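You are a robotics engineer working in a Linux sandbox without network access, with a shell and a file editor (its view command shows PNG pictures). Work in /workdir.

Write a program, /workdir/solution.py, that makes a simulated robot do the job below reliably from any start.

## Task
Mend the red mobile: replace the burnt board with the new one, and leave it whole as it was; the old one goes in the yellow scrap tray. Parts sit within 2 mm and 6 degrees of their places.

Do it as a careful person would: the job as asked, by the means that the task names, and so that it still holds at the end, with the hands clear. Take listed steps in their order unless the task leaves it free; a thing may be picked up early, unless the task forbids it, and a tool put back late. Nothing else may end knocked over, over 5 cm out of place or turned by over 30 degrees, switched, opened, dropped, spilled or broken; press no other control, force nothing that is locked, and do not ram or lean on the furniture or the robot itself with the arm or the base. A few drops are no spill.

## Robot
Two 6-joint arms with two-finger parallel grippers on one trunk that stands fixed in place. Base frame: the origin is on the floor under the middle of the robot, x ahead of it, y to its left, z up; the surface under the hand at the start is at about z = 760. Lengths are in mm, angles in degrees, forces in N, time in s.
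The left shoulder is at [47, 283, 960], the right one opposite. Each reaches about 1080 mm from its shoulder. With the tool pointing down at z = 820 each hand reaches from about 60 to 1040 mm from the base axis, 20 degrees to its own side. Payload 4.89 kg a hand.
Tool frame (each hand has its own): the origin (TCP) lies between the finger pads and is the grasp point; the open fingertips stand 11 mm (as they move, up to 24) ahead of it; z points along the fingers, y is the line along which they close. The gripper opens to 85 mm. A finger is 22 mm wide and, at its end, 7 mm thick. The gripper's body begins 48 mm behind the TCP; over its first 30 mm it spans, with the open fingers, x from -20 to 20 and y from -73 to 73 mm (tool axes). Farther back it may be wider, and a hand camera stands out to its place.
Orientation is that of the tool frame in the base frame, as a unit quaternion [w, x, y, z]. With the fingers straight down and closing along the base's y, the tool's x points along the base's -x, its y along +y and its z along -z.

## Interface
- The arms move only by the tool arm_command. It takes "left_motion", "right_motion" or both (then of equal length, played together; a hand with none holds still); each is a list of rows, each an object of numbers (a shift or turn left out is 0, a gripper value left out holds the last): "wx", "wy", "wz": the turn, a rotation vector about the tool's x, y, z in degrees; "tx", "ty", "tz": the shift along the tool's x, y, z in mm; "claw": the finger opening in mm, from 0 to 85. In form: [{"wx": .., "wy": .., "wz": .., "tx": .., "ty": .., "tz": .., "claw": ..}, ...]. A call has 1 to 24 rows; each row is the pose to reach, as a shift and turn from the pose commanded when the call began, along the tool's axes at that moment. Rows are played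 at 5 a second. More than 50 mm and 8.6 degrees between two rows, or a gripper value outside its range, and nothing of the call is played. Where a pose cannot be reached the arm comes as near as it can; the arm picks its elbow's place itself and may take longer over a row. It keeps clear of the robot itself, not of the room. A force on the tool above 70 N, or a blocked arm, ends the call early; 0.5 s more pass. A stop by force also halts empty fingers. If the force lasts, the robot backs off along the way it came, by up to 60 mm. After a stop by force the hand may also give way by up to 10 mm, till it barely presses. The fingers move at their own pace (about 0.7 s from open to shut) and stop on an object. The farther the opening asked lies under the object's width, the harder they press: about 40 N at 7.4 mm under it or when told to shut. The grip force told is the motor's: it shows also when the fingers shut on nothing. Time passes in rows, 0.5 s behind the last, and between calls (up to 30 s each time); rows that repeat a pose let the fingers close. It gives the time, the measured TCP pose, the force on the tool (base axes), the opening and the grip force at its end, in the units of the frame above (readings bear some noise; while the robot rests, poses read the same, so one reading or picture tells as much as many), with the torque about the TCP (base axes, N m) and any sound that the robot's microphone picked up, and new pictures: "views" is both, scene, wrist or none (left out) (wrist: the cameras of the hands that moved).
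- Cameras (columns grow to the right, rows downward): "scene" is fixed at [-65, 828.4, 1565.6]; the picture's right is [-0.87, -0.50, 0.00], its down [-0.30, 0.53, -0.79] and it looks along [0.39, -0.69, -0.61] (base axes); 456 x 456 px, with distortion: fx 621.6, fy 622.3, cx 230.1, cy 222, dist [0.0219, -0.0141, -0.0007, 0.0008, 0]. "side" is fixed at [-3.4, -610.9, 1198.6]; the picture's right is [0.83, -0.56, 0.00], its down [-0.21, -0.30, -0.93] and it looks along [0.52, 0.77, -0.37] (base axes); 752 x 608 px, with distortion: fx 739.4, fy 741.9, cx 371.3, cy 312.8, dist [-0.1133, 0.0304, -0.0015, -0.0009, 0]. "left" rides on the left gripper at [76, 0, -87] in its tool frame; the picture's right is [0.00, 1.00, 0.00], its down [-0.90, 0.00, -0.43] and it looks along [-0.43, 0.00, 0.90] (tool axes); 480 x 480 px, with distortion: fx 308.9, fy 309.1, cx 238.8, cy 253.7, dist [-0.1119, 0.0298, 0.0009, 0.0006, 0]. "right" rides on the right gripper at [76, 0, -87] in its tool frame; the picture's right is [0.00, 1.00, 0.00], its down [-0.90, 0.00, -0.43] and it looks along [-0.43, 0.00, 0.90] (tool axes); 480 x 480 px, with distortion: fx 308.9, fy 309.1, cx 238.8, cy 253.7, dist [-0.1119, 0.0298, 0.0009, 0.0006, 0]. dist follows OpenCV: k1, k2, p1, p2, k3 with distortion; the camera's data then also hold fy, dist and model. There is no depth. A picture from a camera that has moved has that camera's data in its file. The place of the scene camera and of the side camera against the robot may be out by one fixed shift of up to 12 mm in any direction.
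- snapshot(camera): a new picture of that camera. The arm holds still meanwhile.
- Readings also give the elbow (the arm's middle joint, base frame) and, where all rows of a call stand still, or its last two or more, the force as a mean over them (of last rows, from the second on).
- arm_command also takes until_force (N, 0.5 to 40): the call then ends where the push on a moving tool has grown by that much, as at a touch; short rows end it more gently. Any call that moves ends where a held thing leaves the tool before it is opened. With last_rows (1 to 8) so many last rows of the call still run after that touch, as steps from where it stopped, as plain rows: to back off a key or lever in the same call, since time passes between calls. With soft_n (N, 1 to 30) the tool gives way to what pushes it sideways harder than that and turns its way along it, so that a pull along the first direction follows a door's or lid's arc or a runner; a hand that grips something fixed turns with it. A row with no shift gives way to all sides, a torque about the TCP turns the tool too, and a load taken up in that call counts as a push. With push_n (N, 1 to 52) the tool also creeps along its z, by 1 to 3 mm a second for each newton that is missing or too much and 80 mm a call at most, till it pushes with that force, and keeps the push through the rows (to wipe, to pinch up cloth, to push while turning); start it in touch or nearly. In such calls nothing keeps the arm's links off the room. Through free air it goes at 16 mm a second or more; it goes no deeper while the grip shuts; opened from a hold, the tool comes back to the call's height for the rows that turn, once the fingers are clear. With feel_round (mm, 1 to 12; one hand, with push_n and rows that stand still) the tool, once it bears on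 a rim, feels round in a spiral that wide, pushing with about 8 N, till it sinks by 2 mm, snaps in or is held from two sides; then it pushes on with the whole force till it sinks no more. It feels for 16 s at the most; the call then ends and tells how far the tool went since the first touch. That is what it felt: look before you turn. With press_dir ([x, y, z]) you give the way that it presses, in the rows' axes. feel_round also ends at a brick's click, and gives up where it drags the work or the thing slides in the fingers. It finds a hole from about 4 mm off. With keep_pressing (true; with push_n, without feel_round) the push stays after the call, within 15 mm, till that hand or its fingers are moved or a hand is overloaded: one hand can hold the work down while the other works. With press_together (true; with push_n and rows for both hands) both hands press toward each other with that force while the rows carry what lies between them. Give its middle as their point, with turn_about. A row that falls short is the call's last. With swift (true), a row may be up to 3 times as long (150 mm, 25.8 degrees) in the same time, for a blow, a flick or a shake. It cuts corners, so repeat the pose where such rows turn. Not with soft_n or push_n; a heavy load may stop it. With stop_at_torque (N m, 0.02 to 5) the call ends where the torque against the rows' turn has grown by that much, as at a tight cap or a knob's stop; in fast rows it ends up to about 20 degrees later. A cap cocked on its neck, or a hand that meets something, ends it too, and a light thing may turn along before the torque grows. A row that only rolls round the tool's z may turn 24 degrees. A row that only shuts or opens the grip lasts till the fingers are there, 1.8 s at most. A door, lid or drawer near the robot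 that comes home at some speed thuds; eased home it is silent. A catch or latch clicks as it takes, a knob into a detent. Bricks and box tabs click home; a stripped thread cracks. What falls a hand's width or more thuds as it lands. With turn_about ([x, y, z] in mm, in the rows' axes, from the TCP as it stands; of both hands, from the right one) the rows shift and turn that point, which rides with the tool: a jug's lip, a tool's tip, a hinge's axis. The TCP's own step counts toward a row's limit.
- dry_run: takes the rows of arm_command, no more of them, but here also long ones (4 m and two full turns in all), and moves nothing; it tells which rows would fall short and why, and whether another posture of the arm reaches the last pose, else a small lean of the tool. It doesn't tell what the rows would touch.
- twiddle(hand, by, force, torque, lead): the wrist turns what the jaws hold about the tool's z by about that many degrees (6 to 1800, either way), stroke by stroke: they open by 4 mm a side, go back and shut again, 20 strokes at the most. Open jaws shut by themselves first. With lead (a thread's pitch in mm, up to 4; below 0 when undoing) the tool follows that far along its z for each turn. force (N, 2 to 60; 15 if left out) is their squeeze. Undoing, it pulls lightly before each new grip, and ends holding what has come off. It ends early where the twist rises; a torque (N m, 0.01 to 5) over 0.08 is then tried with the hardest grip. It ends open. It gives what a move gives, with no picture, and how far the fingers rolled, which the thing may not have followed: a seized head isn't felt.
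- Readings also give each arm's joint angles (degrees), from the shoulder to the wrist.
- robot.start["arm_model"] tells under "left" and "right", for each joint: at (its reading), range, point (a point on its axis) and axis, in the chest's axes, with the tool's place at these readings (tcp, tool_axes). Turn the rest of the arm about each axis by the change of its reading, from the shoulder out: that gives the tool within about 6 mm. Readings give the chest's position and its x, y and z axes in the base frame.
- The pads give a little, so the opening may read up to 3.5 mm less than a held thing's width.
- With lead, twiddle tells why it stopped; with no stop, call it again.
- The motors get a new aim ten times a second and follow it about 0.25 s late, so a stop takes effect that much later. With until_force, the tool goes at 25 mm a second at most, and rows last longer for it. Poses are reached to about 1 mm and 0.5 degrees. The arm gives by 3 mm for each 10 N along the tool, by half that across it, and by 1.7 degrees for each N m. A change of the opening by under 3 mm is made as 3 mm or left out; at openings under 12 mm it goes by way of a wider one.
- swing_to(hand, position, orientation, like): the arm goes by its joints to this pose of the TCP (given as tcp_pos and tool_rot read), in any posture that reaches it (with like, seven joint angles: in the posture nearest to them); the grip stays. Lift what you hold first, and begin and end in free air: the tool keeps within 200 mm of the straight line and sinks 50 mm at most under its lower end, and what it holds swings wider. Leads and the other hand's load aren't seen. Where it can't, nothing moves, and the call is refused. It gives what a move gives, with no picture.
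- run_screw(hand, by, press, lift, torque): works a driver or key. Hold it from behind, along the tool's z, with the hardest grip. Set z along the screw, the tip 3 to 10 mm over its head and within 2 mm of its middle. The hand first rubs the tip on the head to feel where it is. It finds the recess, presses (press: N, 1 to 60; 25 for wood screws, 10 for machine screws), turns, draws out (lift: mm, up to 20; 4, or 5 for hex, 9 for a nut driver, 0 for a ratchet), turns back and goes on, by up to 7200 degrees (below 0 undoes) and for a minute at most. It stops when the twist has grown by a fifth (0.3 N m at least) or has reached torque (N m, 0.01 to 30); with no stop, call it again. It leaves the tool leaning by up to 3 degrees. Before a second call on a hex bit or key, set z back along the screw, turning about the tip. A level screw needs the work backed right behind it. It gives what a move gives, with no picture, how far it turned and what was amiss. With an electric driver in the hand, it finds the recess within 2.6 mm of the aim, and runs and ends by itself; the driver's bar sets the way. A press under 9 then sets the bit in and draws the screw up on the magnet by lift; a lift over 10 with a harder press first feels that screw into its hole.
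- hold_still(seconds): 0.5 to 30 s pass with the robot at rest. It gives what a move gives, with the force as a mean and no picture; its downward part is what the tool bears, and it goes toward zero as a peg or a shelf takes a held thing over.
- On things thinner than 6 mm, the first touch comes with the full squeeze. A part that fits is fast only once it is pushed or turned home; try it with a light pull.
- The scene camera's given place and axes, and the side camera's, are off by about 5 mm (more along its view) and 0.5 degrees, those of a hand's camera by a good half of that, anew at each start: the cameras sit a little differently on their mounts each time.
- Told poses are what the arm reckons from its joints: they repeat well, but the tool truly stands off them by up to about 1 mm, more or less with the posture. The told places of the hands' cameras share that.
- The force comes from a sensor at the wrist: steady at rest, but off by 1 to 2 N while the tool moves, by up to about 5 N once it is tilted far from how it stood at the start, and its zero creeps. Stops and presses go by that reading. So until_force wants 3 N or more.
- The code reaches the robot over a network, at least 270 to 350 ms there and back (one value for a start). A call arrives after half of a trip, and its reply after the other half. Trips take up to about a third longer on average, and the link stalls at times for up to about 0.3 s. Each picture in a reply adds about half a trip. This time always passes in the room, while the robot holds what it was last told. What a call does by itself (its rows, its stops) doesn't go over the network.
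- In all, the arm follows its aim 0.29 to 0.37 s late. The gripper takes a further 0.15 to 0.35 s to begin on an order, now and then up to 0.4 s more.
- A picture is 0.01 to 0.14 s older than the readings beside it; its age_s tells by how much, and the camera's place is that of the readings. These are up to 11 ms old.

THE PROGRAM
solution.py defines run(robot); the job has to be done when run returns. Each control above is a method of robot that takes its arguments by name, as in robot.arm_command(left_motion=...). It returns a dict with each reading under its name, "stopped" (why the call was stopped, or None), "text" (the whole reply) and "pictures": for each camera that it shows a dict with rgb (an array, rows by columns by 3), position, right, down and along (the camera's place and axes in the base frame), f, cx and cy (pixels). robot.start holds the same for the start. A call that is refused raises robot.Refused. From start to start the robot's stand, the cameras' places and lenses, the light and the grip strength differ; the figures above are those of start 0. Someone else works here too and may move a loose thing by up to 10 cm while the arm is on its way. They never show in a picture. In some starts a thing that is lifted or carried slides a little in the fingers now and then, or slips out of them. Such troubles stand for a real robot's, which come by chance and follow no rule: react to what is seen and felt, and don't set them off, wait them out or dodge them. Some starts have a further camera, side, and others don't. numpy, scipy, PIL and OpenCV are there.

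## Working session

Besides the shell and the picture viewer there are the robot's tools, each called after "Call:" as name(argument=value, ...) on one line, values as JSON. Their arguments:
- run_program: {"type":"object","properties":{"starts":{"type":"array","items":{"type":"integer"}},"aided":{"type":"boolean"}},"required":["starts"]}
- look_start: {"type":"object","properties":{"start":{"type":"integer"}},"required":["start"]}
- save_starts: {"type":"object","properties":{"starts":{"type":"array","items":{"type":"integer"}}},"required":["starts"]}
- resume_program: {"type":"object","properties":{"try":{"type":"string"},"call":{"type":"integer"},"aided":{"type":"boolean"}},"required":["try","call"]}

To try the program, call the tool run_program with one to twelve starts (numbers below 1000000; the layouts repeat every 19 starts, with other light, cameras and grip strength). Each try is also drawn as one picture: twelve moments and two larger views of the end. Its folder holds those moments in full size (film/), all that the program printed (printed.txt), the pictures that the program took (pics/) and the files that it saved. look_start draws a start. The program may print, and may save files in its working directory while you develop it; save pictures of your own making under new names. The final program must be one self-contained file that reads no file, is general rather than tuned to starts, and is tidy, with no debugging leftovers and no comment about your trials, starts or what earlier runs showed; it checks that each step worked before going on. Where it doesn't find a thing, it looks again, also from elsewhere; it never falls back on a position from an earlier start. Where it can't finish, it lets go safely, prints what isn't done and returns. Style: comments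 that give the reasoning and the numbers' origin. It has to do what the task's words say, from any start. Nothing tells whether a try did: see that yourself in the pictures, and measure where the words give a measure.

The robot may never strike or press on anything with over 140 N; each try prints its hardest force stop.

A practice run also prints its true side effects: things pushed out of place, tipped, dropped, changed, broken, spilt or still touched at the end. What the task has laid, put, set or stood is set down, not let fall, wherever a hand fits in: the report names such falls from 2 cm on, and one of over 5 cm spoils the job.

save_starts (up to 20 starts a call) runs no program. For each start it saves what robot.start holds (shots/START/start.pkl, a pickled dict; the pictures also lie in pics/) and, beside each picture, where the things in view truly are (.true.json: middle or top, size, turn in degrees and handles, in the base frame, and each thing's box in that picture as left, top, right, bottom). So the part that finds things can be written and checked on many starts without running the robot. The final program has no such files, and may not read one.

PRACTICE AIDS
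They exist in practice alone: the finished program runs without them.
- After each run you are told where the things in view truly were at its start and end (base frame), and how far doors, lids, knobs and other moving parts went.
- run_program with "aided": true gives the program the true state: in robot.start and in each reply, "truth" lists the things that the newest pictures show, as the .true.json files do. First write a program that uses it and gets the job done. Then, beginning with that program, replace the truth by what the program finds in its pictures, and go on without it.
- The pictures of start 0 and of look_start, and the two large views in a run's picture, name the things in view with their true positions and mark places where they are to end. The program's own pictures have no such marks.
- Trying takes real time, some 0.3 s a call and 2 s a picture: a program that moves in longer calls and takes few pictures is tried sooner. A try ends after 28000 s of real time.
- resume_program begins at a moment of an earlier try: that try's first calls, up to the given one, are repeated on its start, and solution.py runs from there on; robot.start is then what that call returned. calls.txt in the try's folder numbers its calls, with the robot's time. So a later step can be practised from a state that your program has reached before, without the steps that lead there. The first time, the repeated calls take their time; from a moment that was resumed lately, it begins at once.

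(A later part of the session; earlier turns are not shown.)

View /workdir/z.png

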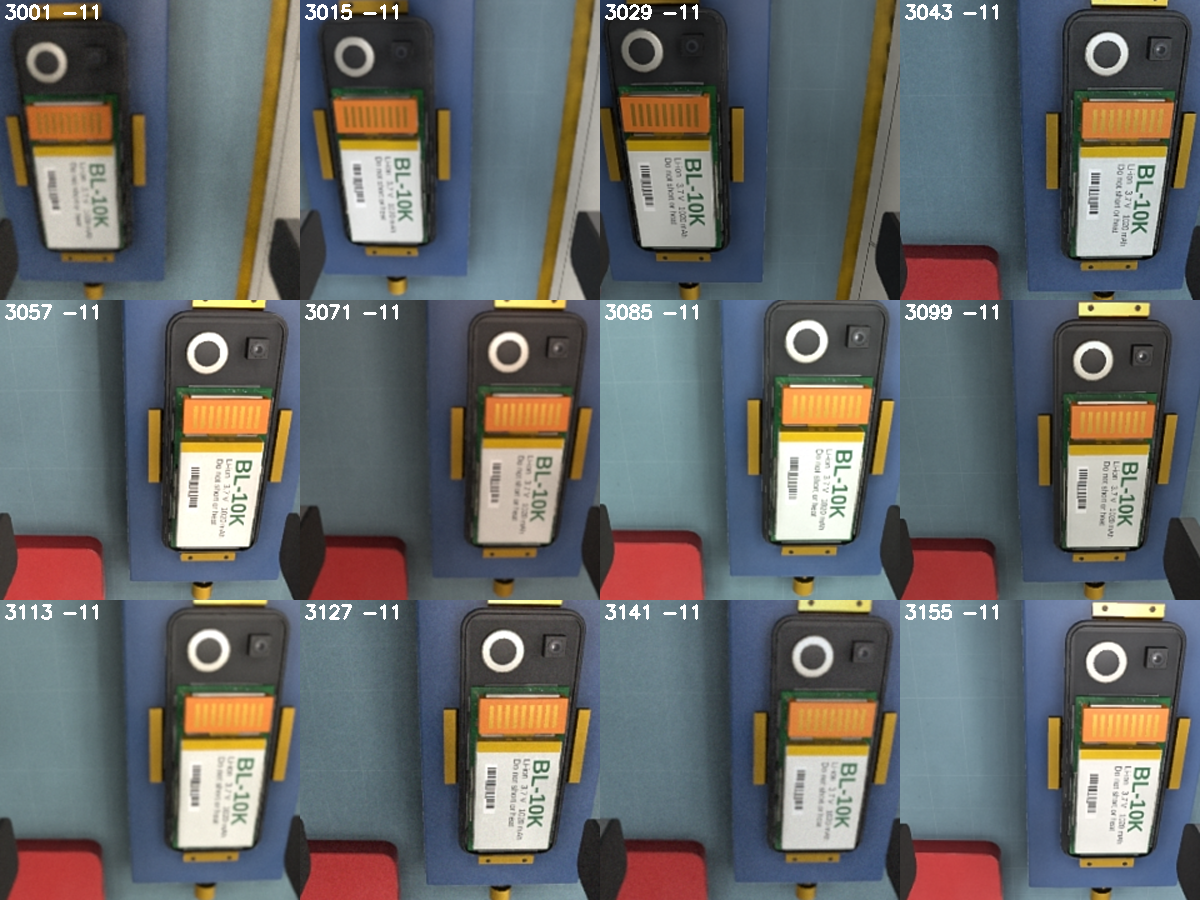

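Call:
run_program(starts=[51234,107777,222223,314159,404040,555557,612345,700001,777773,845210,909091,987654])

```text
start 51234: the program ran to its end; ended at 506 s after 279 calls; force stops 0; side effects: none; picture: runs/038_start51234/film.png
truly, at the start (base frame, mm): new board middle [515.0, 115.0, 777.0], turned -90.0 degrees; keypad shell middle [505.0, -60.0, 787.0], turned -90.0 degrees; battery cover middle [505.0, -60.0, 792.0], turned -90.0 degrees; yellow scrap tray top [495.0, -265.0, 770.0], turned -90.0 degrees; suction cup middle [700.0, 240.0, 781.0], turned 90.0 degrees; leaflet middle [695.0, -20.0, 893.0], turned -90.0 degrees; phone holder middle [505.0, -67.0, 775.0], turned -90.0 degrees; scrap tray middle [495.0, -265.0, 775.0], turned -90.0 degrees; job board middle [455.0, -60.0, 766.0], turned -90.0 degrees; warming plate middle [735.0, 500.0, 794.0], turned 90.0 degrees; sim card middle [830.0, -455.0, 762.0], turned 92.0 degrees; cleaning brush middle [862.0, -317.0, 772.0], turned 63.0 degrees; sim card middle [830.0, -476.0, 762.0], turned -177.0 degrees; precision screwdriver middle [836.0, -277.0, 770.0], turned 61.0 degrees
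truly, at the end (base frame, mm): new board middle [505.0, -72.0, 790.0], turned -90.0 degrees; keypad shell middle [505.0, -60.0, 787.0], turned -90.0 degrees; battery cover middle [505.0, -60.0, 792.0], turned -90.0 degrees; burnt board middle [494.0, -265.0, 774.0], turned -90.0 degrees; yellow scrap tray top [495.0, -265.0, 770.0], turned -90.0 degrees; scrap tray middle [495.0, -265.0, 775.0], turned -90.0 degrees; phone holder middle [505.0, -67.0, 775.0], turned -90.0 degrees; job board middle [455.0, -60.0, 766.0], turned -90.0 degrees; leaflet middle [695.0, -20.0, 893.0], turned -90.0 degrees; precision screwdriver middle [836.0, -277.0, 770.0], turned 61.0 degrees; picture frame strut middle [525.0, -726.0, 798.0], turned to 0.0 degrees (shut -88.0, open 0.0); screwdriver swivel cap middle [866.0, -225.0, 770.0], turned to -0.0 degrees (shut 0.0, open 360.0); cleaning brush middle [862.0, -317.0, 772.0], turned 63.0 degrees; inner frame middle [885.0, -158.0, 766.0], turned -1.0 degrees; picture frame middle [603.0, -726.0, 818.0], turned 90.0 degrees; sim card middle [830.0, -455.0, 762.0], turned 92.0 degrees
truly, parts that move: picture frame strut turns from -88 (shut) to 0 (open) degrees: 0 at the start, 0 to 0 on the way, 0 at the end; screwdriver swivel cap turns from 0 (shut) to 360 (open) degrees: -0 at the start, -0 to -0 on the way, -0 at the end
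Trouble: the battery has moved.
The mobile is mended.

start 107777: the program ran to its end; ended at 468 s after 261 calls; force stops 0; side effects: none; picture: runs/038_start107777/film.png
truly, at the start (base frame, mm): new board middle [465.0, 165.0, 777.0], turned -90.0 degrees; keypad shell middle [455.0, -10.0, 787.0], turned -90.0 degrees; battery cover middle [455.0, -10.0, 792.0], turned -90.0 degrees; yellow scrap tray top [445.0, -215.0, 770.0], turned -90.0 degrees; leaflet middle [645.0, 30.0, 893.0], turned -90.0 degrees; suction cup middle [650.0, 290.0, 781.0], turned 90.0 degrees; scrap tray middle [445.0, -215.0, 775.0], turned -90.0 degrees; phone holder middle [455.0, -17.0, 775.0], turned -90.0 degrees; precision screwdriver middle [786.0, -228.0, 770.0], turned 60.0 degrees; job board middle [405.0, -10.0, 766.0], turned -90.0 degrees; cleaning brush middle [812.0, -267.0, 772.0], turned 63.0 degrees; screwdriver swivel cap middle [816.0, -175.0, 770.0], turned to -0.0 degrees (shut 0.0, open 360.0); sim card middle [780.0, -405.0, 762.0], turned 92.0 degrees; sim card middle [780.0, -426.0, 762.0], turned -177.0 degrees; inner frame middle [834.0, -108.0, 766.0], turned -1.0 degrees; warming plate middle [685.0, 550.0, 794.0], turned 90.0 degrees
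truly, at the end (base frame, mm): new board middle [455.0, -22.0, 790.0], turned -90.0 degrees; keypad shell middle [455.0, -10.0, 787.0], turned -90.0 degrees; battery cover middle [455.0, -10.0, 792.0], turned -90.0 degrees; burnt board middle [445.0, -217.0, 774.0], turned -90.0 degrees; yellow scrap tray top [445.0, -215.0, 770.0], turned -90.0 degrees; scrap tray middle [445.0, -215.0, 775.0], turned -90.0 degrees; phone holder middle [455.0, -17.0, 775.0], turned -90.0 degrees; job board middle [405.0, -10.0, 766.0], turned -90.0 degrees; leaflet middle [645.0, 30.0, 893.0], turned -90.0 degrees; picture frame strut middle [475.0, -676.0, 798.0], turned to 0.0 degrees (shut -88.0, open 0.0); picture frame middle [553.0, -676.0, 818.0], turned 90.0 degrees; precision screwdriver middle [786.0, -228.0, 770.0], turned 60.0 degrees; screwdriver swivel cap middle [816.0, -175.0, 770.0], turned to -0.0 degrees (shut 0.0, open 360.0); cleaning brush middle [812.0, -267.0, 772.0], turned 63.0 degrees; inner frame middle [834.0, -108.0, 766.0], turned -1.0 degrees; sim card middle [780.0, -405.0, 762.0], turned 92.0 degrees
truly, parts that move: screwdriver swivel cap turns from 0 (shut) to 360 (open) degrees: -0 at the start, -0 to -0 on the way, -0 at the end; picture frame strut turns from -88 (shut) to 0 (open) degrees: 0 at the start, 0 to 0 on the way, 0 at the end
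The mobile is mended.

start 222223: the program ran to its end; ended at 458 s after 259 calls; force stops 0; side effects: none; picture: runs/038_start222223/film.png
truly, at the start (base frame, mm): new board middle [465.0, 165.0, 777.0], turned -90.0 degrees; keypad shell middle [455.0, -10.0, 787.0], turned -90.0 degrees; battery cover middle [455.0, -10.0, 792.0], turned -90.0 degrees; yellow scrap tray top [445.0, -215.0, 770.0], turned -90.0 degrees; suction cup middle [650.0, 290.0, 781.0], turned 90.0 degrees; sim card middle [780.0, -405.0, 762.0], turned 92.0 degrees; volume key middle [762.0, -458.0, 763.0], turned 67.0 degrees; sim card middle [780.0, -426.0, 762.0], turned -177.0 degrees; sim tray middle [787.0, -449.0, 765.0], turned 95.0 degrees; fingerprint sensor middle [811.0, -420.0, 763.0], turned 86.0 degrees; cleaning brush middle [812.0, -267.0, 772.0], turned 63.0 degrees; speaker cover middle [847.0, -450.0, 763.0], turned 76.0 degrees; leaflet middle [645.0, 30.0, 893.0], turned -90.0 degrees; repair mat middle [875.0, -325.0, 762.0], turned 90.0 degrees; precision screwdriver middle [786.0, -228.0, 770.0], turned 60.0 degrees; main board middle [925.0, -403.0, 766.0], turned 88.0 degrees
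truly, at the end (base frame, mm): new board middle [455.0, -22.0, 790.0], turned -90.0 degrees; keypad shell middle [455.0, -10.0, 787.0], turned -90.0 degrees; battery cover middle [455.0, -10.0, 792.0], turned -90.0 degrees; burnt board middle [444.0, -216.0, 774.0], turned -90.0 degrees; yellow scrap tray top [445.0, -215.0, 770.0], turned -90.0 degrees; scrap tray middle [445.0, -215.0, 775.0], turned -90.0 degrees; phone holder middle [455.0, -18.0, 775.0], turned -90.0 degrees; job board middle [405.0, -10.0, 766.0], turned -90.0 degrees; leaflet middle [645.0, 30.0, 893.0], turned -90.0 degrees; picture frame strut middle [475.0, -676.0, 798.0], turned to 0.0 degrees (shut -88.0, open 0.0); picture frame middle [553.0, -676.0, 818.0], turned 90.0 degrees; cleaning brush middle [812.0, -267.0, 772.0], turned 63.0 degrees; inner frame middle [834.0, -108.0, 766.0], turned -1.0 degrees; back cover middle [839.0, -105.0, 761.0], turned 0.0 degrees; sim card middle [780.0, -426.0, 762.0], turned -177.0 degrees
truly, parts that move: picture frame strut turns from -88 (shut) to 0 (open) degrees: 0 at the start, 0 to 0 on the way, 0 at the end; screwdriver swivel cap turns from 0 (shut) to 360 (open) degrees: -0 at the start, -0 to -0 on the way, -0 at the end
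The mobile is mended.

start 314159: the program ran to its end; ended at 455 s after 259 calls; force stops 0; side effects: none; picture: runs/038_start314159/film.png
truly, at the start (base frame, mm): new board middle [465.0, 165.0, 777.0], turned -90.0 degrees; keypad shell middle [455.0, -10.0, 787.0], turned -90.0 degrees; battery cover middle [455.0, -10.0, 792.0], turned -90.0 degrees; yellow scrap tray top [445.0, -215.0, 770.0], turned -90.0 degrees; leaflet middle [645.0, 30.0, 893.0], turned -90.0 degrees; scrap tray middle [445.0, -215.0, 775.0], turned -90.0 degrees; suction cup middle [650.0, 290.0, 781.0], turned 90.0 degrees; phone holder middle [455.0, -17.0, 775.0], turned -90.0 degrees; precision screwdriver middle [786.0, -228.0, 770.0], turned 60.0 degrees; cleaning brush middle [812.0, -267.0, 772.0], turned 63.0 degrees; sim card middle [780.0, -405.0, 762.0], turned 92.0 degrees; job board middle [405.0, -10.0, 766.0], turned -90.0 degrees; screwdriver swivel cap middle [816.0, -175.0, 770.0], turned to -0.0 degrees (shut 0.0, open 360.0); sim card middle [780.0, -426.0, 762.0], turned -177.0 degrees; sim tray middle [787.0, -449.0, 765.0], turned 95.0 degrees; inner frame middle [834.0, -108.0, 766.0], turned -1.0 degrees
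truly, at the end (base frame, mm): new board middle [455.0, -22.0, 790.0], turned -90.0 degrees; keypad shell middle [455.0, -10.0, 787.0], turned -90.0 degrees; battery cover middle [455.0, -10.0, 792.0], turned -90.0 degrees; burnt board middle [444.0, -216.0, 774.0], turned -90.0 degrees; yellow scrap tray top [445.0, -215.0, 770.0], turned -90.0 degrees; scrap tray middle [445.0, -215.0, 775.0], turned -90.0 degrees; phone holder middle [455.0, -17.0, 775.0], turned -90.0 degrees; job board middle [405.0, -10.0, 766.0], turned -90.0 degrees; leaflet middle [645.0, 30.0, 893.0], turned -90.0 degrees; picture frame strut middle [475.0, -676.0, 798.0], turned to 0.0 degrees (shut -88.0, open 0.0); picture frame middle [553.0, -676.0, 818.0], turned 90.0 degrees; precision screwdriver middle [786.0, -228.0, 770.0], turned 60.0 degrees; screwdriver swivel cap middle [816.0, -175.0, 770.0], turned to -0.0 degrees (shut 0.0, open 360.0); cleaning brush middle [812.0, -267.0, 772.0], turned 63.0 degrees; inner frame middle [834.0, -108.0, 766.0], turned -1.0 degrees; sim card middle [780.0, -405.0, 762.0], turned 92.0 degrees
truly, parts that move: screwdriver swivel cap turns from 0 (shut) to 360 (open) degrees: -0 at the start, -0 to -0 on the way, -0 at the end; picture frame strut turns from -88 (shut) to 0 (open) degrees: 0 at the start, 0 to 0 on the way, 0 at the end
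The mobile is mended.

start 404040: the program ran to its end; ended at 512 s after 276 calls; force stops 0; side effects: none; picture: runs/038_start404040/film.png
truly, at the start (base frame, mm): new board middle [415.0, 215.0, 777.0], turned -90.0 degrees; keypad shell middle [405.0, 40.0, 787.0], turned -90.0 degrees; battery cover middle [405.0, 40.0, 792.0], turned -90.0 degrees; yellow scrap tray top [395.0, -165.0, 770.0], turned -90.0 degrees; leaflet middle [595.0, 80.0, 893.0], turned -90.0 degrees; suction cup middle [600.0, 340.0, 781.0], turned 90.0 degrees; cleaning brush middle [762.0, -217.0, 772.0], turned 63.0 degrees; precision screwdriver middle [736.0, -178.0, 770.0], turned 60.0 degrees; sim card middle [730.0, -355.0, 762.0], turned 92.0 degrees; screwdriver swivel cap middle [766.0, -125.0, 770.0], turned to -0.0 degrees (shut 0.0, open 360.0); phone holder middle [405.0, 33.0, 775.0], turned -90.0 degrees; sim card middle [730.0, -376.0, 762.0], turned -177.0 degrees; fingerprint sensor middle [761.0, -370.0, 763.0], turned 86.0 degrees; volume key middle [712.0, -408.0, 763.0], turned 67.0 degrees; sim tray middle [737.0, -399.0, 765.0], turned 95.0 degrees; repair mat middle [825.0, -275.0, 762.0], turned 90.0 degrees
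truly, at the end (base frame, mm): new board middle [405.0, 28.0, 790.0], turned -90.0 degrees; keypad shell middle [405.0, 40.0, 787.0], turned -90.0 degrees; battery cover middle [405.0, 40.0, 792.0], turned -90.0 degrees; burnt board middle [396.0, -167.0, 774.0], turned -90.0 degrees; yellow scrap tray top [395.0, -165.0, 770.0], turned -90.0 degrees; scrap tray middle [395.0, -165.0, 775.0], turned -90.0 degrees; phone holder middle [405.0, 32.0, 775.0], turned -90.0 degrees; job board middle [355.0, 40.0, 766.0], turned -90.0 degrees; leaflet middle [595.0, 80.0, 893.0], turned -90.0 degrees; picture frame strut middle [425.0, -626.0, 798.0], turned to 0.0 degrees (shut -88.0, open 0.0); picture frame middle [503.0, -626.0, 818.0], turned 90.0 degrees; precision screwdriver middle [736.0, -178.0, 770.0], turned 60.0 degrees; screwdriver swivel cap middle [766.0, -125.0, 770.0], turned to -0.0 degrees (shut 0.0, open 360.0); cleaning brush middle [762.0, -217.0, 772.0], turned 63.0 degrees; inner frame middle [784.0, -58.0, 766.0], turned -1.0 degrees; sim card middle [730.0, -355.0, 762.0], turned 92.0 degrees
truly, parts that move: screwdriver swivel cap turns from 0 (shut) to 360 (open) degrees: -0 at the start, -0 to -0 on the way, -0 at the end; picture frame strut turns from -88 (shut) to 0 (open) degrees: 0 at the start, 0 to 0 on the way, 0 at the end
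Trouble: the cover has moved.
The mobile is mended.

start 555557: the program ran to its end; ended at 519 s after 290 calls; force stops 0; side effects: none; picture: runs/038_start555557/film.png
truly, at the start (base frame, mm): new board middle [465.0, 165.0, 777.0], turned -90.0 degrees; keypad shell middle [455.0, -10.0, 787.0], turned -90.0 degrees; battery cover middle [455.0, -10.0, 792.0], turned -90.0 degrees; yellow scrap tray top [445.0, -215.0, 770.0], turned -90.0 degrees; suction cup middle [650.0, 290.0, 781.0], turned 90.0 degrees; leaflet middle [645.0, 30.0, 893.0], turned -90.0 degrees; cleaning brush middle [812.0, -267.0, 772.0], turned 63.0 degrees; warming plate middle [685.0, 550.0, 794.0], turned 90.0 degrees; precision screwdriver middle [786.0, -227.0, 770.0], turned 61.0 degrees; scrap tray middle [445.0, -215.0, 775.0], turned -90.0 degrees; sim card middle [780.0, -405.0, 762.0], turned 92.0 degrees; sim card middle [780.0, -426.0, 762.0], turned -177.0 degrees; screwdriver swivel cap middle [816.0, -175.0, 770.0], turned to -0.0 degrees (shut 0.0, open 360.0); volume key middle [763.0, -457.0, 763.0], turned 67.0 degrees; magnifying glass middle [845.0, 460.0, 769.0], turned 98.0 degrees; sim tray middle [787.0, -448.0, 765.0], turned 95.0 degrees
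truly, at the end (base frame, mm): new board middle [455.0, -22.0, 790.0], turned -90.0 degrees; keypad shell middle [455.0, -10.0, 787.0], turned -90.0 degrees; battery cover middle [455.0, -10.0, 792.0], turned -90.0 degrees; burnt board middle [445.0, -217.0, 774.0], turned -90.0 degrees; yellow scrap tray top [445.0, -215.0, 770.0], turned -90.0 degrees; scrap tray middle [445.0, -215.0, 775.0], turned -90.0 degrees; phone holder middle [455.0, -17.0, 775.0], turned -90.0 degrees; job board middle [405.0, -10.0, 766.0], turned -90.0 degrees; leaflet middle [645.0, 30.0, 893.0], turned -90.0 degrees; picture frame strut middle [475.0, -676.0, 798.0], turned to 0.0 degrees (shut -88.0, open 0.0); picture frame middle [553.0, -676.0, 818.0], turned 90.0 degrees; cleaning brush middle [812.0, -267.0, 772.0], turned 63.0 degrees; inner frame middle [835.0, -108.0, 766.0], turned -1.0 degrees; sim card middle [780.0, -426.0, 762.0], turned -177.0 degrees
truly, parts that move: screwdriver swivel cap turns from 0 (shut) to 360 (open) degrees: -0 at the start, -0 to -0 on the way, -0 at the end; picture frame strut turns from -88 (shut) to 0 (open) degrees: 0 at the start, 0 to 0 on the way, 0 at the end; warming plate heat dial turns from 0 (shut) to 240 (open) degrees: 0 at the start, 0 to 0 on the way, 0 at the end
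Trouble: the aerial clip has moved.
The mobile is mended.

start 612345: the program ran to its end; ended at 441 s after 259 calls; force stops 0; side effects: none; picture: runs/038_start612345/film.png
truly, at the start (base frame, mm): new board middle [465.0, 165.0, 777.0], turned -90.0 degrees; keypad shell middle [455.0, -10.0, 787.0], turned -90.0 degrees; battery cover middle [455.0, -10.0, 792.0], turned -90.0 degrees; yellow scrap tray top [445.0, -215.0, 770.0], turned -90.0 degrees; suction cup middle [650.0, 290.0, 781.0], turned 90.0 degrees; sim card middle [780.0, -405.0, 762.0], turned 92.0 degrees; sim card middle [780.0, -426.0, 762.0], turned -177.0 degrees; volume key middle [763.0, -457.0, 763.0], turned 67.0 degrees; sim tray middle [787.0, -448.0, 765.0], turned 95.0 degrees; cleaning brush middle [812.0, -267.0, 772.0], turned 63.0 degrees; precision screwdriver middle [786.0, -227.0, 770.0], turned 61.0 degrees; leaflet middle [645.0, 30.0, 893.0], turned -90.0 degrees; speaker cover middle [847.0, -450.0, 763.0], turned 76.0 degrees; repair mat middle [875.0, -325.0, 762.0], turned 90.0 degrees; warming plate middle [685.0, 550.0, 794.0], turned 90.0 degrees; scrap tray middle [445.0, -215.0, 775.0], turned -90.0 degrees
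truly, at the end (base frame, mm): new board middle [455.0, -22.0, 790.0], turned -90.0 degrees; keypad shell middle [455.0, -10.0, 787.0], turned -90.0 degrees; battery cover middle [455.0, -10.0, 792.0], turned -90.0 degrees; burnt board middle [445.0, -216.0, 774.0], turned -90.0 degrees; yellow scrap tray top [445.0, -215.0, 770.0], turned -90.0 degrees; scrap tray middle [445.0, -215.0, 775.0], turned -90.0 degrees; phone holder middle [455.0, -17.0, 775.0], turned -90.0 degrees; job board middle [405.0, -10.0, 766.0], turned -90.0 degrees; leaflet middle [645.0, 30.0, 893.0], turned -90.0 degrees; picture frame strut middle [475.0, -676.0, 798.0], turned to 0.0 degrees (shut -88.0, open 0.0); picture frame middle [553.0, -676.0, 818.0], turned 90.0 degrees; precision screwdriver middle [786.0, -227.0, 770.0], turned 61.0 degrees; screwdriver swivel cap middle [816.0, -175.0, 770.0], turned to -0.0 degrees (shut 0.0, open 360.0); cleaning brush middle [812.0, -267.0, 772.0], turned 63.0 degrees; inner frame middle [835.0, -108.0, 766.0], turned -1.0 degrees; sim card middle [780.0, -405.0, 762.0], turned 92.0 degrees
truly, parts that move: picture frame strut turns from -88 (shut) to 0 (open) degrees: 0 at the start, 0 to 0 on the way, 0 at the end; warming plate heat dial turns from 0 (shut) to 240 (open) degrees: 0 at the start, 0 to 0 on the way, 0 at the end; screwdriver swivel cap turns from 0 (shut) to 360 (open) degrees: -0 at the start, -0 to -0 on the way, -0 at the end
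The mobile is mended.

start 700001: the program ran to its end; ended at 450 s after 258 calls; force stops 0; side effects: none; picture: runs/038_start700001/film.png
truly, at the start (base frame, mm): new board middle [415.0, 165.0, 777.0], turned -90.0 degrees; keypad shell middle [405.0, -10.0, 787.0], turned -90.0 degrees; battery cover middle [405.0, -10.0, 792.0], turned -90.0 degrees; yellow scrap tray top [395.0, -215.0, 770.0], turned -90.0 degrees; leaflet middle [595.0, 30.0, 893.0], turned -90.0 degrees; precision screwdriver middle [736.0, -228.0, 770.0], turned 60.0 degrees; cleaning brush middle [762.0, -267.0, 772.0], turned 63.0 degrees; screwdriver swivel cap middle [766.0, -175.0, 770.0], turned to -0.0 degrees (shut 0.0, open 360.0); suction cup middle [600.0, 290.0, 781.0], turned 90.0 degrees; sim card middle [730.0, -405.0, 762.0], turned 92.0 degrees; repair mat middle [825.0, -325.0, 762.0], turned 90.0 degrees; pry tool middle [824.0, -210.0, 763.0], turned 54.0 degrees; sim card middle [730.0, -426.0, 762.0], turned -177.0 degrees; inner frame middle [784.0, -108.0, 766.0], turned -1.0 degrees; sim tray middle [737.0, -449.0, 765.0], turned 95.0 degrees; volume key middle [712.0, -458.0, 763.0], turned 67.0 degrees
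truly, at the end (base frame, mm): new board middle [405.0, -22.0, 790.0], turned -90.0 degrees; keypad shell middle [405.0, -10.0, 787.0], turned -90.0 degrees; battery cover middle [405.0, -10.0, 792.0], turned -90.0 degrees; burnt board middle [395.0, -217.0, 774.0], turned -90.0 degrees; yellow scrap tray top [395.0, -215.0, 770.0], turned -90.0 degrees; scrap tray middle [395.0, -215.0, 775.0], turned -90.0 degrees; phone holder middle [405.0, -18.0, 775.0], turned -90.0 degrees; job board middle [355.0, -10.0, 766.0], turned -90.0 degrees; leaflet middle [595.0, 30.0, 893.0], turned -90.0 degrees; picture frame strut middle [425.0, -676.0, 798.0], turned to 0.0 degrees (shut -88.0, open 0.0); picture frame middle [503.0, -676.0, 818.0], turned 90.0 degrees; precision screwdriver middle [736.0, -228.0, 770.0], turned 60.0 degrees; screwdriver swivel cap middle [766.0, -175.0, 770.0], turned to -0.0 degrees (shut 0.0, open 360.0); cleaning brush middle [762.0, -267.0, 772.0], turned 63.0 degrees; inner frame middle [784.0, -108.0, 766.0], turned -1.0 degrees; sim card middle [730.0, -405.0, 762.0], turned 92.0 degrees
truly, parts that move: screwdriver swivel cap turns from 0 (shut) to 360 (open) degrees: -0 at the start, -0 to -0 on the way, -0 at the end; picture frame strut turns from -88 (shut) to 0 (open) degrees: 0 at the start, 0 to 0 on the way, 0 at the end
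The mobile is mended.

start 777773: the program ran to its end; ended at 492 s after 284 calls; force stops 0; side effects: none; picture: runs/038_start777773/film.png
truly, at the start (base frame, mm): new board middle [415.0, 165.0, 777.0], turned -90.0 degrees; keypad shell middle [405.0, -10.0, 787.0], turned -90.0 degrees; battery cover middle [405.0, -10.0, 792.0], turned -90.0 degrees; yellow scrap tray top [395.0, -215.0, 770.0], turned -90.0 degrees; suction cup middle [600.0, 290.0, 781.0], turned 90.0 degrees; scrap tray middle [395.0, -215.0, 775.0], turned -90.0 degrees; leaflet middle [595.0, 30.0, 893.0], turned -90.0 degrees; precision screwdriver middle [736.0, -228.0, 770.0], turned 60.0 degrees; cleaning brush middle [762.0, -267.0, 772.0], turned 63.0 degrees; sim card middle [730.0, -405.0, 762.0], turned 92.0 degrees; screwdriver swivel cap middle [766.0, -175.0, 770.0], turned to -0.0 degrees (shut 0.0, open 360.0); sim card middle [730.0, -426.0, 762.0], turned -177.0 degrees; repair mat middle [825.0, -325.0, 762.0], turned 90.0 degrees; warming plate middle [635.0, 550.0, 794.0], turned 90.0 degrees; inner frame middle [784.0, -108.0, 766.0], turned -1.0 degrees; pry tool middle [824.0, -210.0, 763.0], turned 54.0 degrees
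truly, at the end (base frame, mm): new board middle [405.0, -22.0, 790.0], turned -90.0 degrees; keypad shell middle [405.0, -10.0, 787.0], turned -90.0 degrees; battery cover middle [405.0, -10.0, 792.0], turned -90.0 degrees; burnt board middle [394.0, -217.0, 774.0], turned -90.0 degrees; yellow scrap tray top [395.0, -215.0, 770.0], turned -90.0 degrees; scrap tray middle [395.0, -215.0, 775.0], turned -90.0 degrees; phone holder middle [405.0, -18.0, 775.0], turned -90.0 degrees; job board middle [355.0, -10.0, 766.0], turned -90.0 degrees; leaflet middle [595.0, 30.0, 893.0], turned -90.0 degrees; picture frame strut middle [425.0, -676.0, 798.0], turned to 0.0 degrees (shut -88.0, open 0.0); picture frame middle [503.0, -676.0, 818.0], turned 90.0 degrees; cleaning brush middle [762.0, -267.0, 772.0], turned 63.0 degrees; inner frame middle [784.0, -108.0, 766.0], turned -1.0 degrees; sim card middle [730.0, -405.0, 762.0], turned 92.0 degrees; back cover middle [789.0, -105.0, 761.0], turned 0.0 degrees; sim card middle [730.0, -426.0, 762.0], turned -177.0 degrees
truly, parts that move: screwdriver swivel cap turns from 0 (shut) to 360 (open) degrees: -0 at the start, -0 to -0 on the way, -0 at the end; picture frame strut turns from -88 (shut) to 0 (open) degrees: 0 at the start, 0 to 0 on the way, 0 at the end
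Trouble: stopped in row 11 (left hand): the held thing left the tool; the commanded pose is now the measured one.
The mobile is mended.

start 845210: the program ran to its end; ended at 473 s after 258 calls; force stops 0; side effects: none; picture: runs/038_start845210/film.png
truly, at the start (base frame, mm): new board middle [465.0, 165.0, 777.0], turned -90.0 degrees; keypad shell middle [455.0, -10.0, 787.0], turned -90.0 degrees; battery cover middle [455.0, -10.0, 792.0], turned -90.0 degrees; yellow scrap tray top [445.0, -215.0, 770.0], turned -90.0 degrees; leaflet middle [645.0, 30.0, 893.0], turned -90.0 degrees; sim card middle [780.0, -405.0, 762.0], turned 92.0 degrees; sim card middle [780.0, -426.0, 762.0], turned -177.0 degrees; volume key middle [763.0, -457.0, 763.0], turned 67.0 degrees; sim tray middle [787.0, -448.0, 765.0], turned 95.0 degrees; cleaning brush middle [812.0, -267.0, 772.0], turned 63.0 degrees; speaker cover middle [847.0, -450.0, 763.0], turned 76.0 degrees; precision screwdriver middle [786.0, -227.0, 770.0], turned 61.0 degrees; repair mat middle [875.0, -325.0, 762.0], turned 90.0 degrees; screwdriver swivel cap middle [816.0, -175.0, 770.0], turned to -0.0 degrees (shut 0.0, open 360.0); suction cup middle [650.0, 290.0, 781.0], turned 90.0 degrees; phone holder middle [455.0, -17.0, 775.0], turned -90.0 degrees
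truly, at the end (base frame, mm): new board middle [455.0, -22.0, 790.0], turned -90.0 degrees; keypad shell middle [455.0, -10.0, 787.0], turned -90.0 degrees; battery cover middle [455.0, -10.0, 792.0], turned -90.0 degrees; burnt board middle [446.0, -217.0, 774.0], turned -90.0 degrees; yellow scrap tray top [445.0, -215.0, 770.0], turned -90.0 degrees; scrap tray middle [445.0, -215.0, 775.0], turned -90.0 degrees; phone holder middle [455.0, -17.0, 775.0], turned -90.0 degrees; job board middle [405.0, -10.0, 766.0], turned -90.0 degrees; leaflet middle [645.0, 30.0, 893.0], turned -90.0 degrees; picture frame strut middle [475.0, -676.0, 798.0], turned to 0.0 degrees (shut -88.0, open 0.0); picture frame middle [553.0, -676.0, 818.0], turned 90.0 degrees; cleaning brush middle [812.0, -267.0, 772.0], turned 63.0 degrees; inner frame middle [835.0, -108.0, 766.0], turned -1.0 degrees; sim card middle [780.0, -405.0, 762.0], turned 92.0 degrees; sim card middle [780.0, -426.0, 762.0], turned -177.0 degrees
truly, parts that move: screwdriver swivel cap turns from 0 (shut) to 360 (open) degrees: -0 at the start, -0 to -0 on the way, -0 at the end; picture frame strut turns from -88 (shut) to 0 (open) degrees: 0 at the start, 0 to 0 on the way, 0 at the end
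The mobile is mended.

start 909091: the program ran to its end; ended at 478 s after 259 calls; force stops 0; side effects: none; picture: runs/038_start909091/film.png
truly, at the start (base frame, mm): new board middle [465.0, 165.0, 777.0], turned -90.0 degrees; keypad shell middle [455.0, -10.0, 787.0], turned -90.0 degrees; battery cover middle [455.0, -10.0, 792.0], turned -90.0 degrees; yellow scrap tray top [445.0, -215.0, 770.0], turned -90.0 degrees; scrap tray middle [445.0, -215.0, 775.0], turned -90.0 degrees; leaflet middle [645.0, 30.0, 893.0], turned -90.0 degrees; suction cup middle [650.0, 290.0, 781.0], turned 90.0 degrees; cleaning brush middle [812.0, -267.0, 772.0], turned 63.0 degrees; sim card middle [780.0, -405.0, 762.0], turned 92.0 degrees; precision screwdriver middle [786.0, -228.0, 770.0], turned 60.0 degrees; sim card middle [780.0, -426.0, 762.0], turned -177.0 degrees; phone holder middle [455.0, -17.0, 775.0], turned -90.0 degrees; sim tray middle [787.0, -449.0, 765.0], turned 95.0 degrees; screwdriver swivel cap middle [816.0, -175.0, 770.0], turned to -0.0 degrees (shut 0.0, open 360.0); job board middle [405.0, -10.0, 766.0], turned -90.0 degrees; repair mat middle [875.0, -325.0, 762.0], turned 90.0 degrees
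truly, at the end (base frame, mm): new board middle [455.0, -22.0, 790.0], turned -90.0 degrees; keypad shell middle [455.0, -10.0, 787.0], turned -90.0 degrees; battery cover middle [455.0, -10.0, 792.0], turned -90.0 degrees; burnt board middle [444.0, -216.0, 774.0], turned -90.0 degrees; yellow scrap tray top [445.0, -215.0, 770.0], turned -90.0 degrees; scrap tray middle [445.0, -215.0, 775.0], turned -90.0 degrees; phone holder middle [455.0, -18.0, 775.0], turned -90.0 degrees; job board middle [405.0, -10.0, 766.0], turned -90.0 degrees; leaflet middle [645.0, 30.0, 893.0], turned -90.0 degrees; picture frame strut middle [475.0, -676.0, 798.0], turned to 0.0 degrees (shut -88.0, open 0.0); picture frame middle [553.0, -676.0, 818.0], turned 90.0 degrees; precision screwdriver middle [786.0, -228.0, 770.0], turned 60.0 degrees; screwdriver swivel cap middle [816.0, -175.0, 770.0], turned to -0.0 degrees (shut 0.0, open 360.0); cleaning brush middle [812.0, -267.0, 772.0], turned 63.0 degrees; inner frame middle [834.0, -108.0, 766.0], turned -1.0 degrees; sim card middle [780.0, -405.0, 762.0], turned 92.0 degrees
truly, parts that move: screwdriver swivel cap turns from 0 (shut) to 360 (open) degrees: -0 at the start, -0 to -0 on the way, -0 at the end; picture frame strut turns from -88 (shut) to 0 (open) degrees: 0 at the start, 0 to 0 on the way, 0 at the end
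The mobile is mended.

start 987654: the program ran to its end; ended at 498 s after 272 calls; force stops 0; side effects: none; picture: runs/038_start987654/film.png
truly, at the start (base frame, mm): new board middle [465.0, 165.0, 777.0], turned -90.0 degrees; keypad shell middle [455.0, -10.0, 787.0], turned -90.0 degrees; battery cover middle [455.0, -10.0, 792.0], turned -90.0 degrees; yellow scrap tray top [445.0, -215.0, 770.0], turned -90.0 degrees; suction cup middle [650.0, 290.0, 781.0], turned 90.0 degrees; leaflet middle [645.0, 30.0, 893.0], turned -90.0 degrees; scrap tray middle [445.0, -215.0, 775.0], turned -90.0 degrees; precision screwdriver middle [786.0, -228.0, 770.0], turned 60.0 degrees; cleaning brush middle [812.0, -267.0, 772.0], turned 63.0 degrees; screwdriver swivel cap middle [816.0, -175.0, 770.0], turned to -0.0 degrees (shut 0.0, open 360.0); sim card middle [780.0, -405.0, 762.0], turned 92.0 degrees; phone holder middle [455.0, -17.0, 775.0], turned -90.0 degrees; sim card middle [780.0, -426.0, 762.0], turned -177.0 degrees; warming plate middle [685.0, 550.0, 794.0], turned 90.0 degrees; sim tray middle [787.0, -449.0, 765.0], turned 95.0 degrees; job board middle [405.0, -10.0, 766.0], turned -90.0 degrees
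truly, at the end (base frame, mm): new board middle [455.0, -22.0, 790.0], turned -90.0 degrees; keypad shell middle [455.0, -10.0, 787.0], turned -90.0 degrees; battery cover middle [455.0, -10.0, 792.0], turned -90.0 degrees; burnt board middle [444.0, -217.0, 774.0], turned -91.0 degrees; yellow scrap tray top [445.0, -215.0, 770.0], turned -90.0 degrees; scrap tray middle [445.0, -215.0, 775.0], turned -90.0 degrees; phone holder middle [455.0, -18.0, 775.0], turned -90.0 degrees; job board middle [405.0, -10.0, 766.0], turned -90.0 degrees; leaflet middle [645.0, 30.0, 893.0], turned -90.0 degrees; picture frame strut middle [475.0, -676.0, 798.0], turned to 0.0 degrees (shut -88.0, open 0.0); picture frame middle [553.0, -676.0, 818.0], turned 90.0 degrees; cleaning brush middle [812.0, -267.0, 772.0], turned 63.0 degrees; inner frame middle [834.0, -108.0, 766.0], turned -1.0 degrees; sim card middle [780.0, -405.0, 762.0], turned 92.0 degrees
truly, parts that move: screwdriver swivel cap turns from 0 (shut) to 360 (open) degrees: -0 at the start, -0 to -0 on the way, -0 at the end; picture frame strut turns from -88 (shut) to 0 (open) degrees: 0 at the start, 0 to 0 on the way, 0 at the end
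The mobile is mended.
```

```bash
cd /workdir; cmp solution.py dev/core.py && cmp solution.py runs/038_start51234/solution.py && echo same; grep -n "open(\|pickle\|truth\|^import\|^from\|print(" solution.py; python3 - <<'E'
import glob,cv2,numpy as np
tiles=[]
S=[51234, 107777, 222223, 314159, 404040, 555557, 612345, 700001, 777773, 845210, 909091, 987654]
for s in S:
    f=sorted(glob.glob(f'/workdir/runs/038_start{s}/pics/*left*.png'))
    for p in f[::-1]:
        im=cv2.imread(p); h=cv2.cvtColor(im[150:300,130:350],cv2.COLOR_BGR2HSV)
        if ((h[...,0]>7)&(h[...,0]<17)&(h[...,1]>140)&(h[...,2]>100)).sum()>500 and f.index(p)<len(f)-10: break
    im=cv2.resize(im[130:370,120:360],(220,220),interpolation=cv2.INTER_AREA)
    cv2.putText(im,f'{s} {f.index(p)-len(f)}',(4,18),0,0.5,(255,255,255),2)
    tiles.append(im)
cv2.imwrite('/workdir/z.png',np.vstack([np.hstack(tiles[i:i+6]) for i in (0,6)]))
rows=[]
for s,a in ((51234,39),(404040,53),(555557,46)):
    f=sorted(glob.glob(f'/workdir/runs/038_start{s}/pics/*left*.png'))[a:a+14]
    t=[]
    for i,p in enumerate(f):
        im=cv2.resize(cv2.imread(p),(110,110),interpolation=cv2.INTER_AREA); cv2.putText(im,str(a+i),(2,12),0,0.4,(255,255,255),1); t.append(im)
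    rows.append(np.hstack(t))
cv2.imwrite('/workdir/z2.png',np.vstack(rows))
E
```

```text
same
10:import math
11:from contextlib import suppress
12:from dataclasses import dataclass, replace
14:import cv2
15:import numpy as np
16:from numpy.linalg import inv, norm
17:from scipy.optimize import least_squares
18:from scipy.spatial.transform import Rotation
997:                print(f"Trouble: {trouble}.")
1014:    print("Not done: " + ", ".join(title for title, *_ in plan) + "." if plan else "The mobile is mended.")
```

View /workdir/z.png

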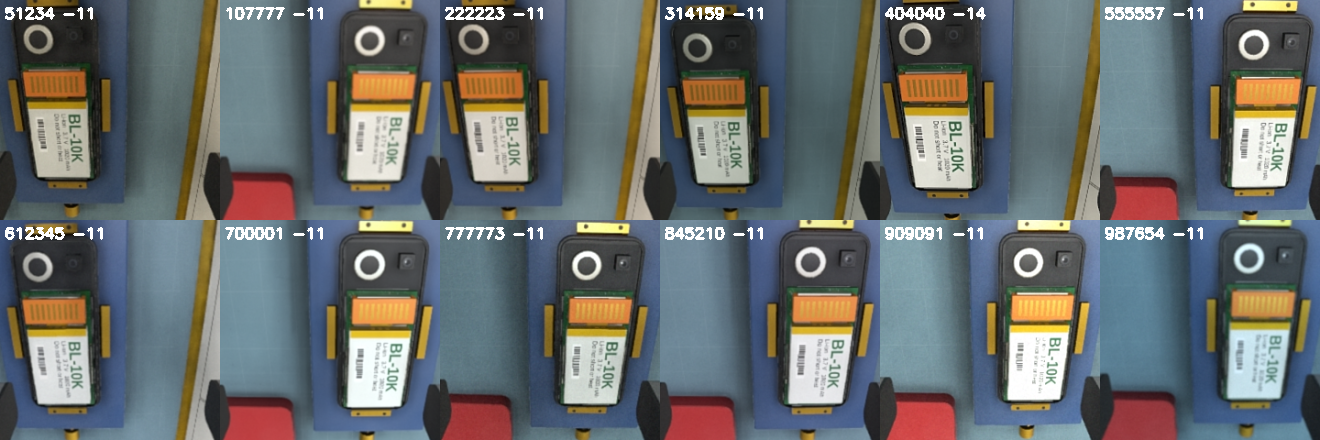

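View /workdir/z2.png

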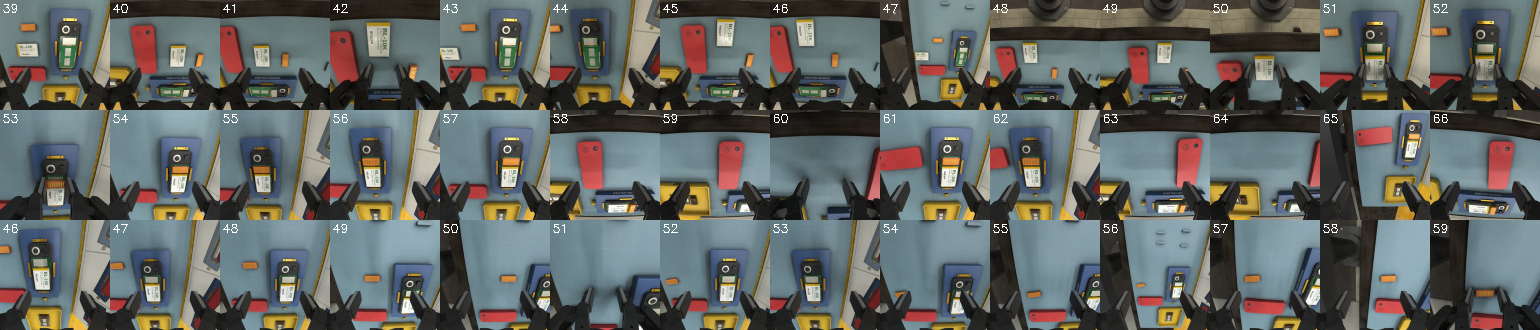

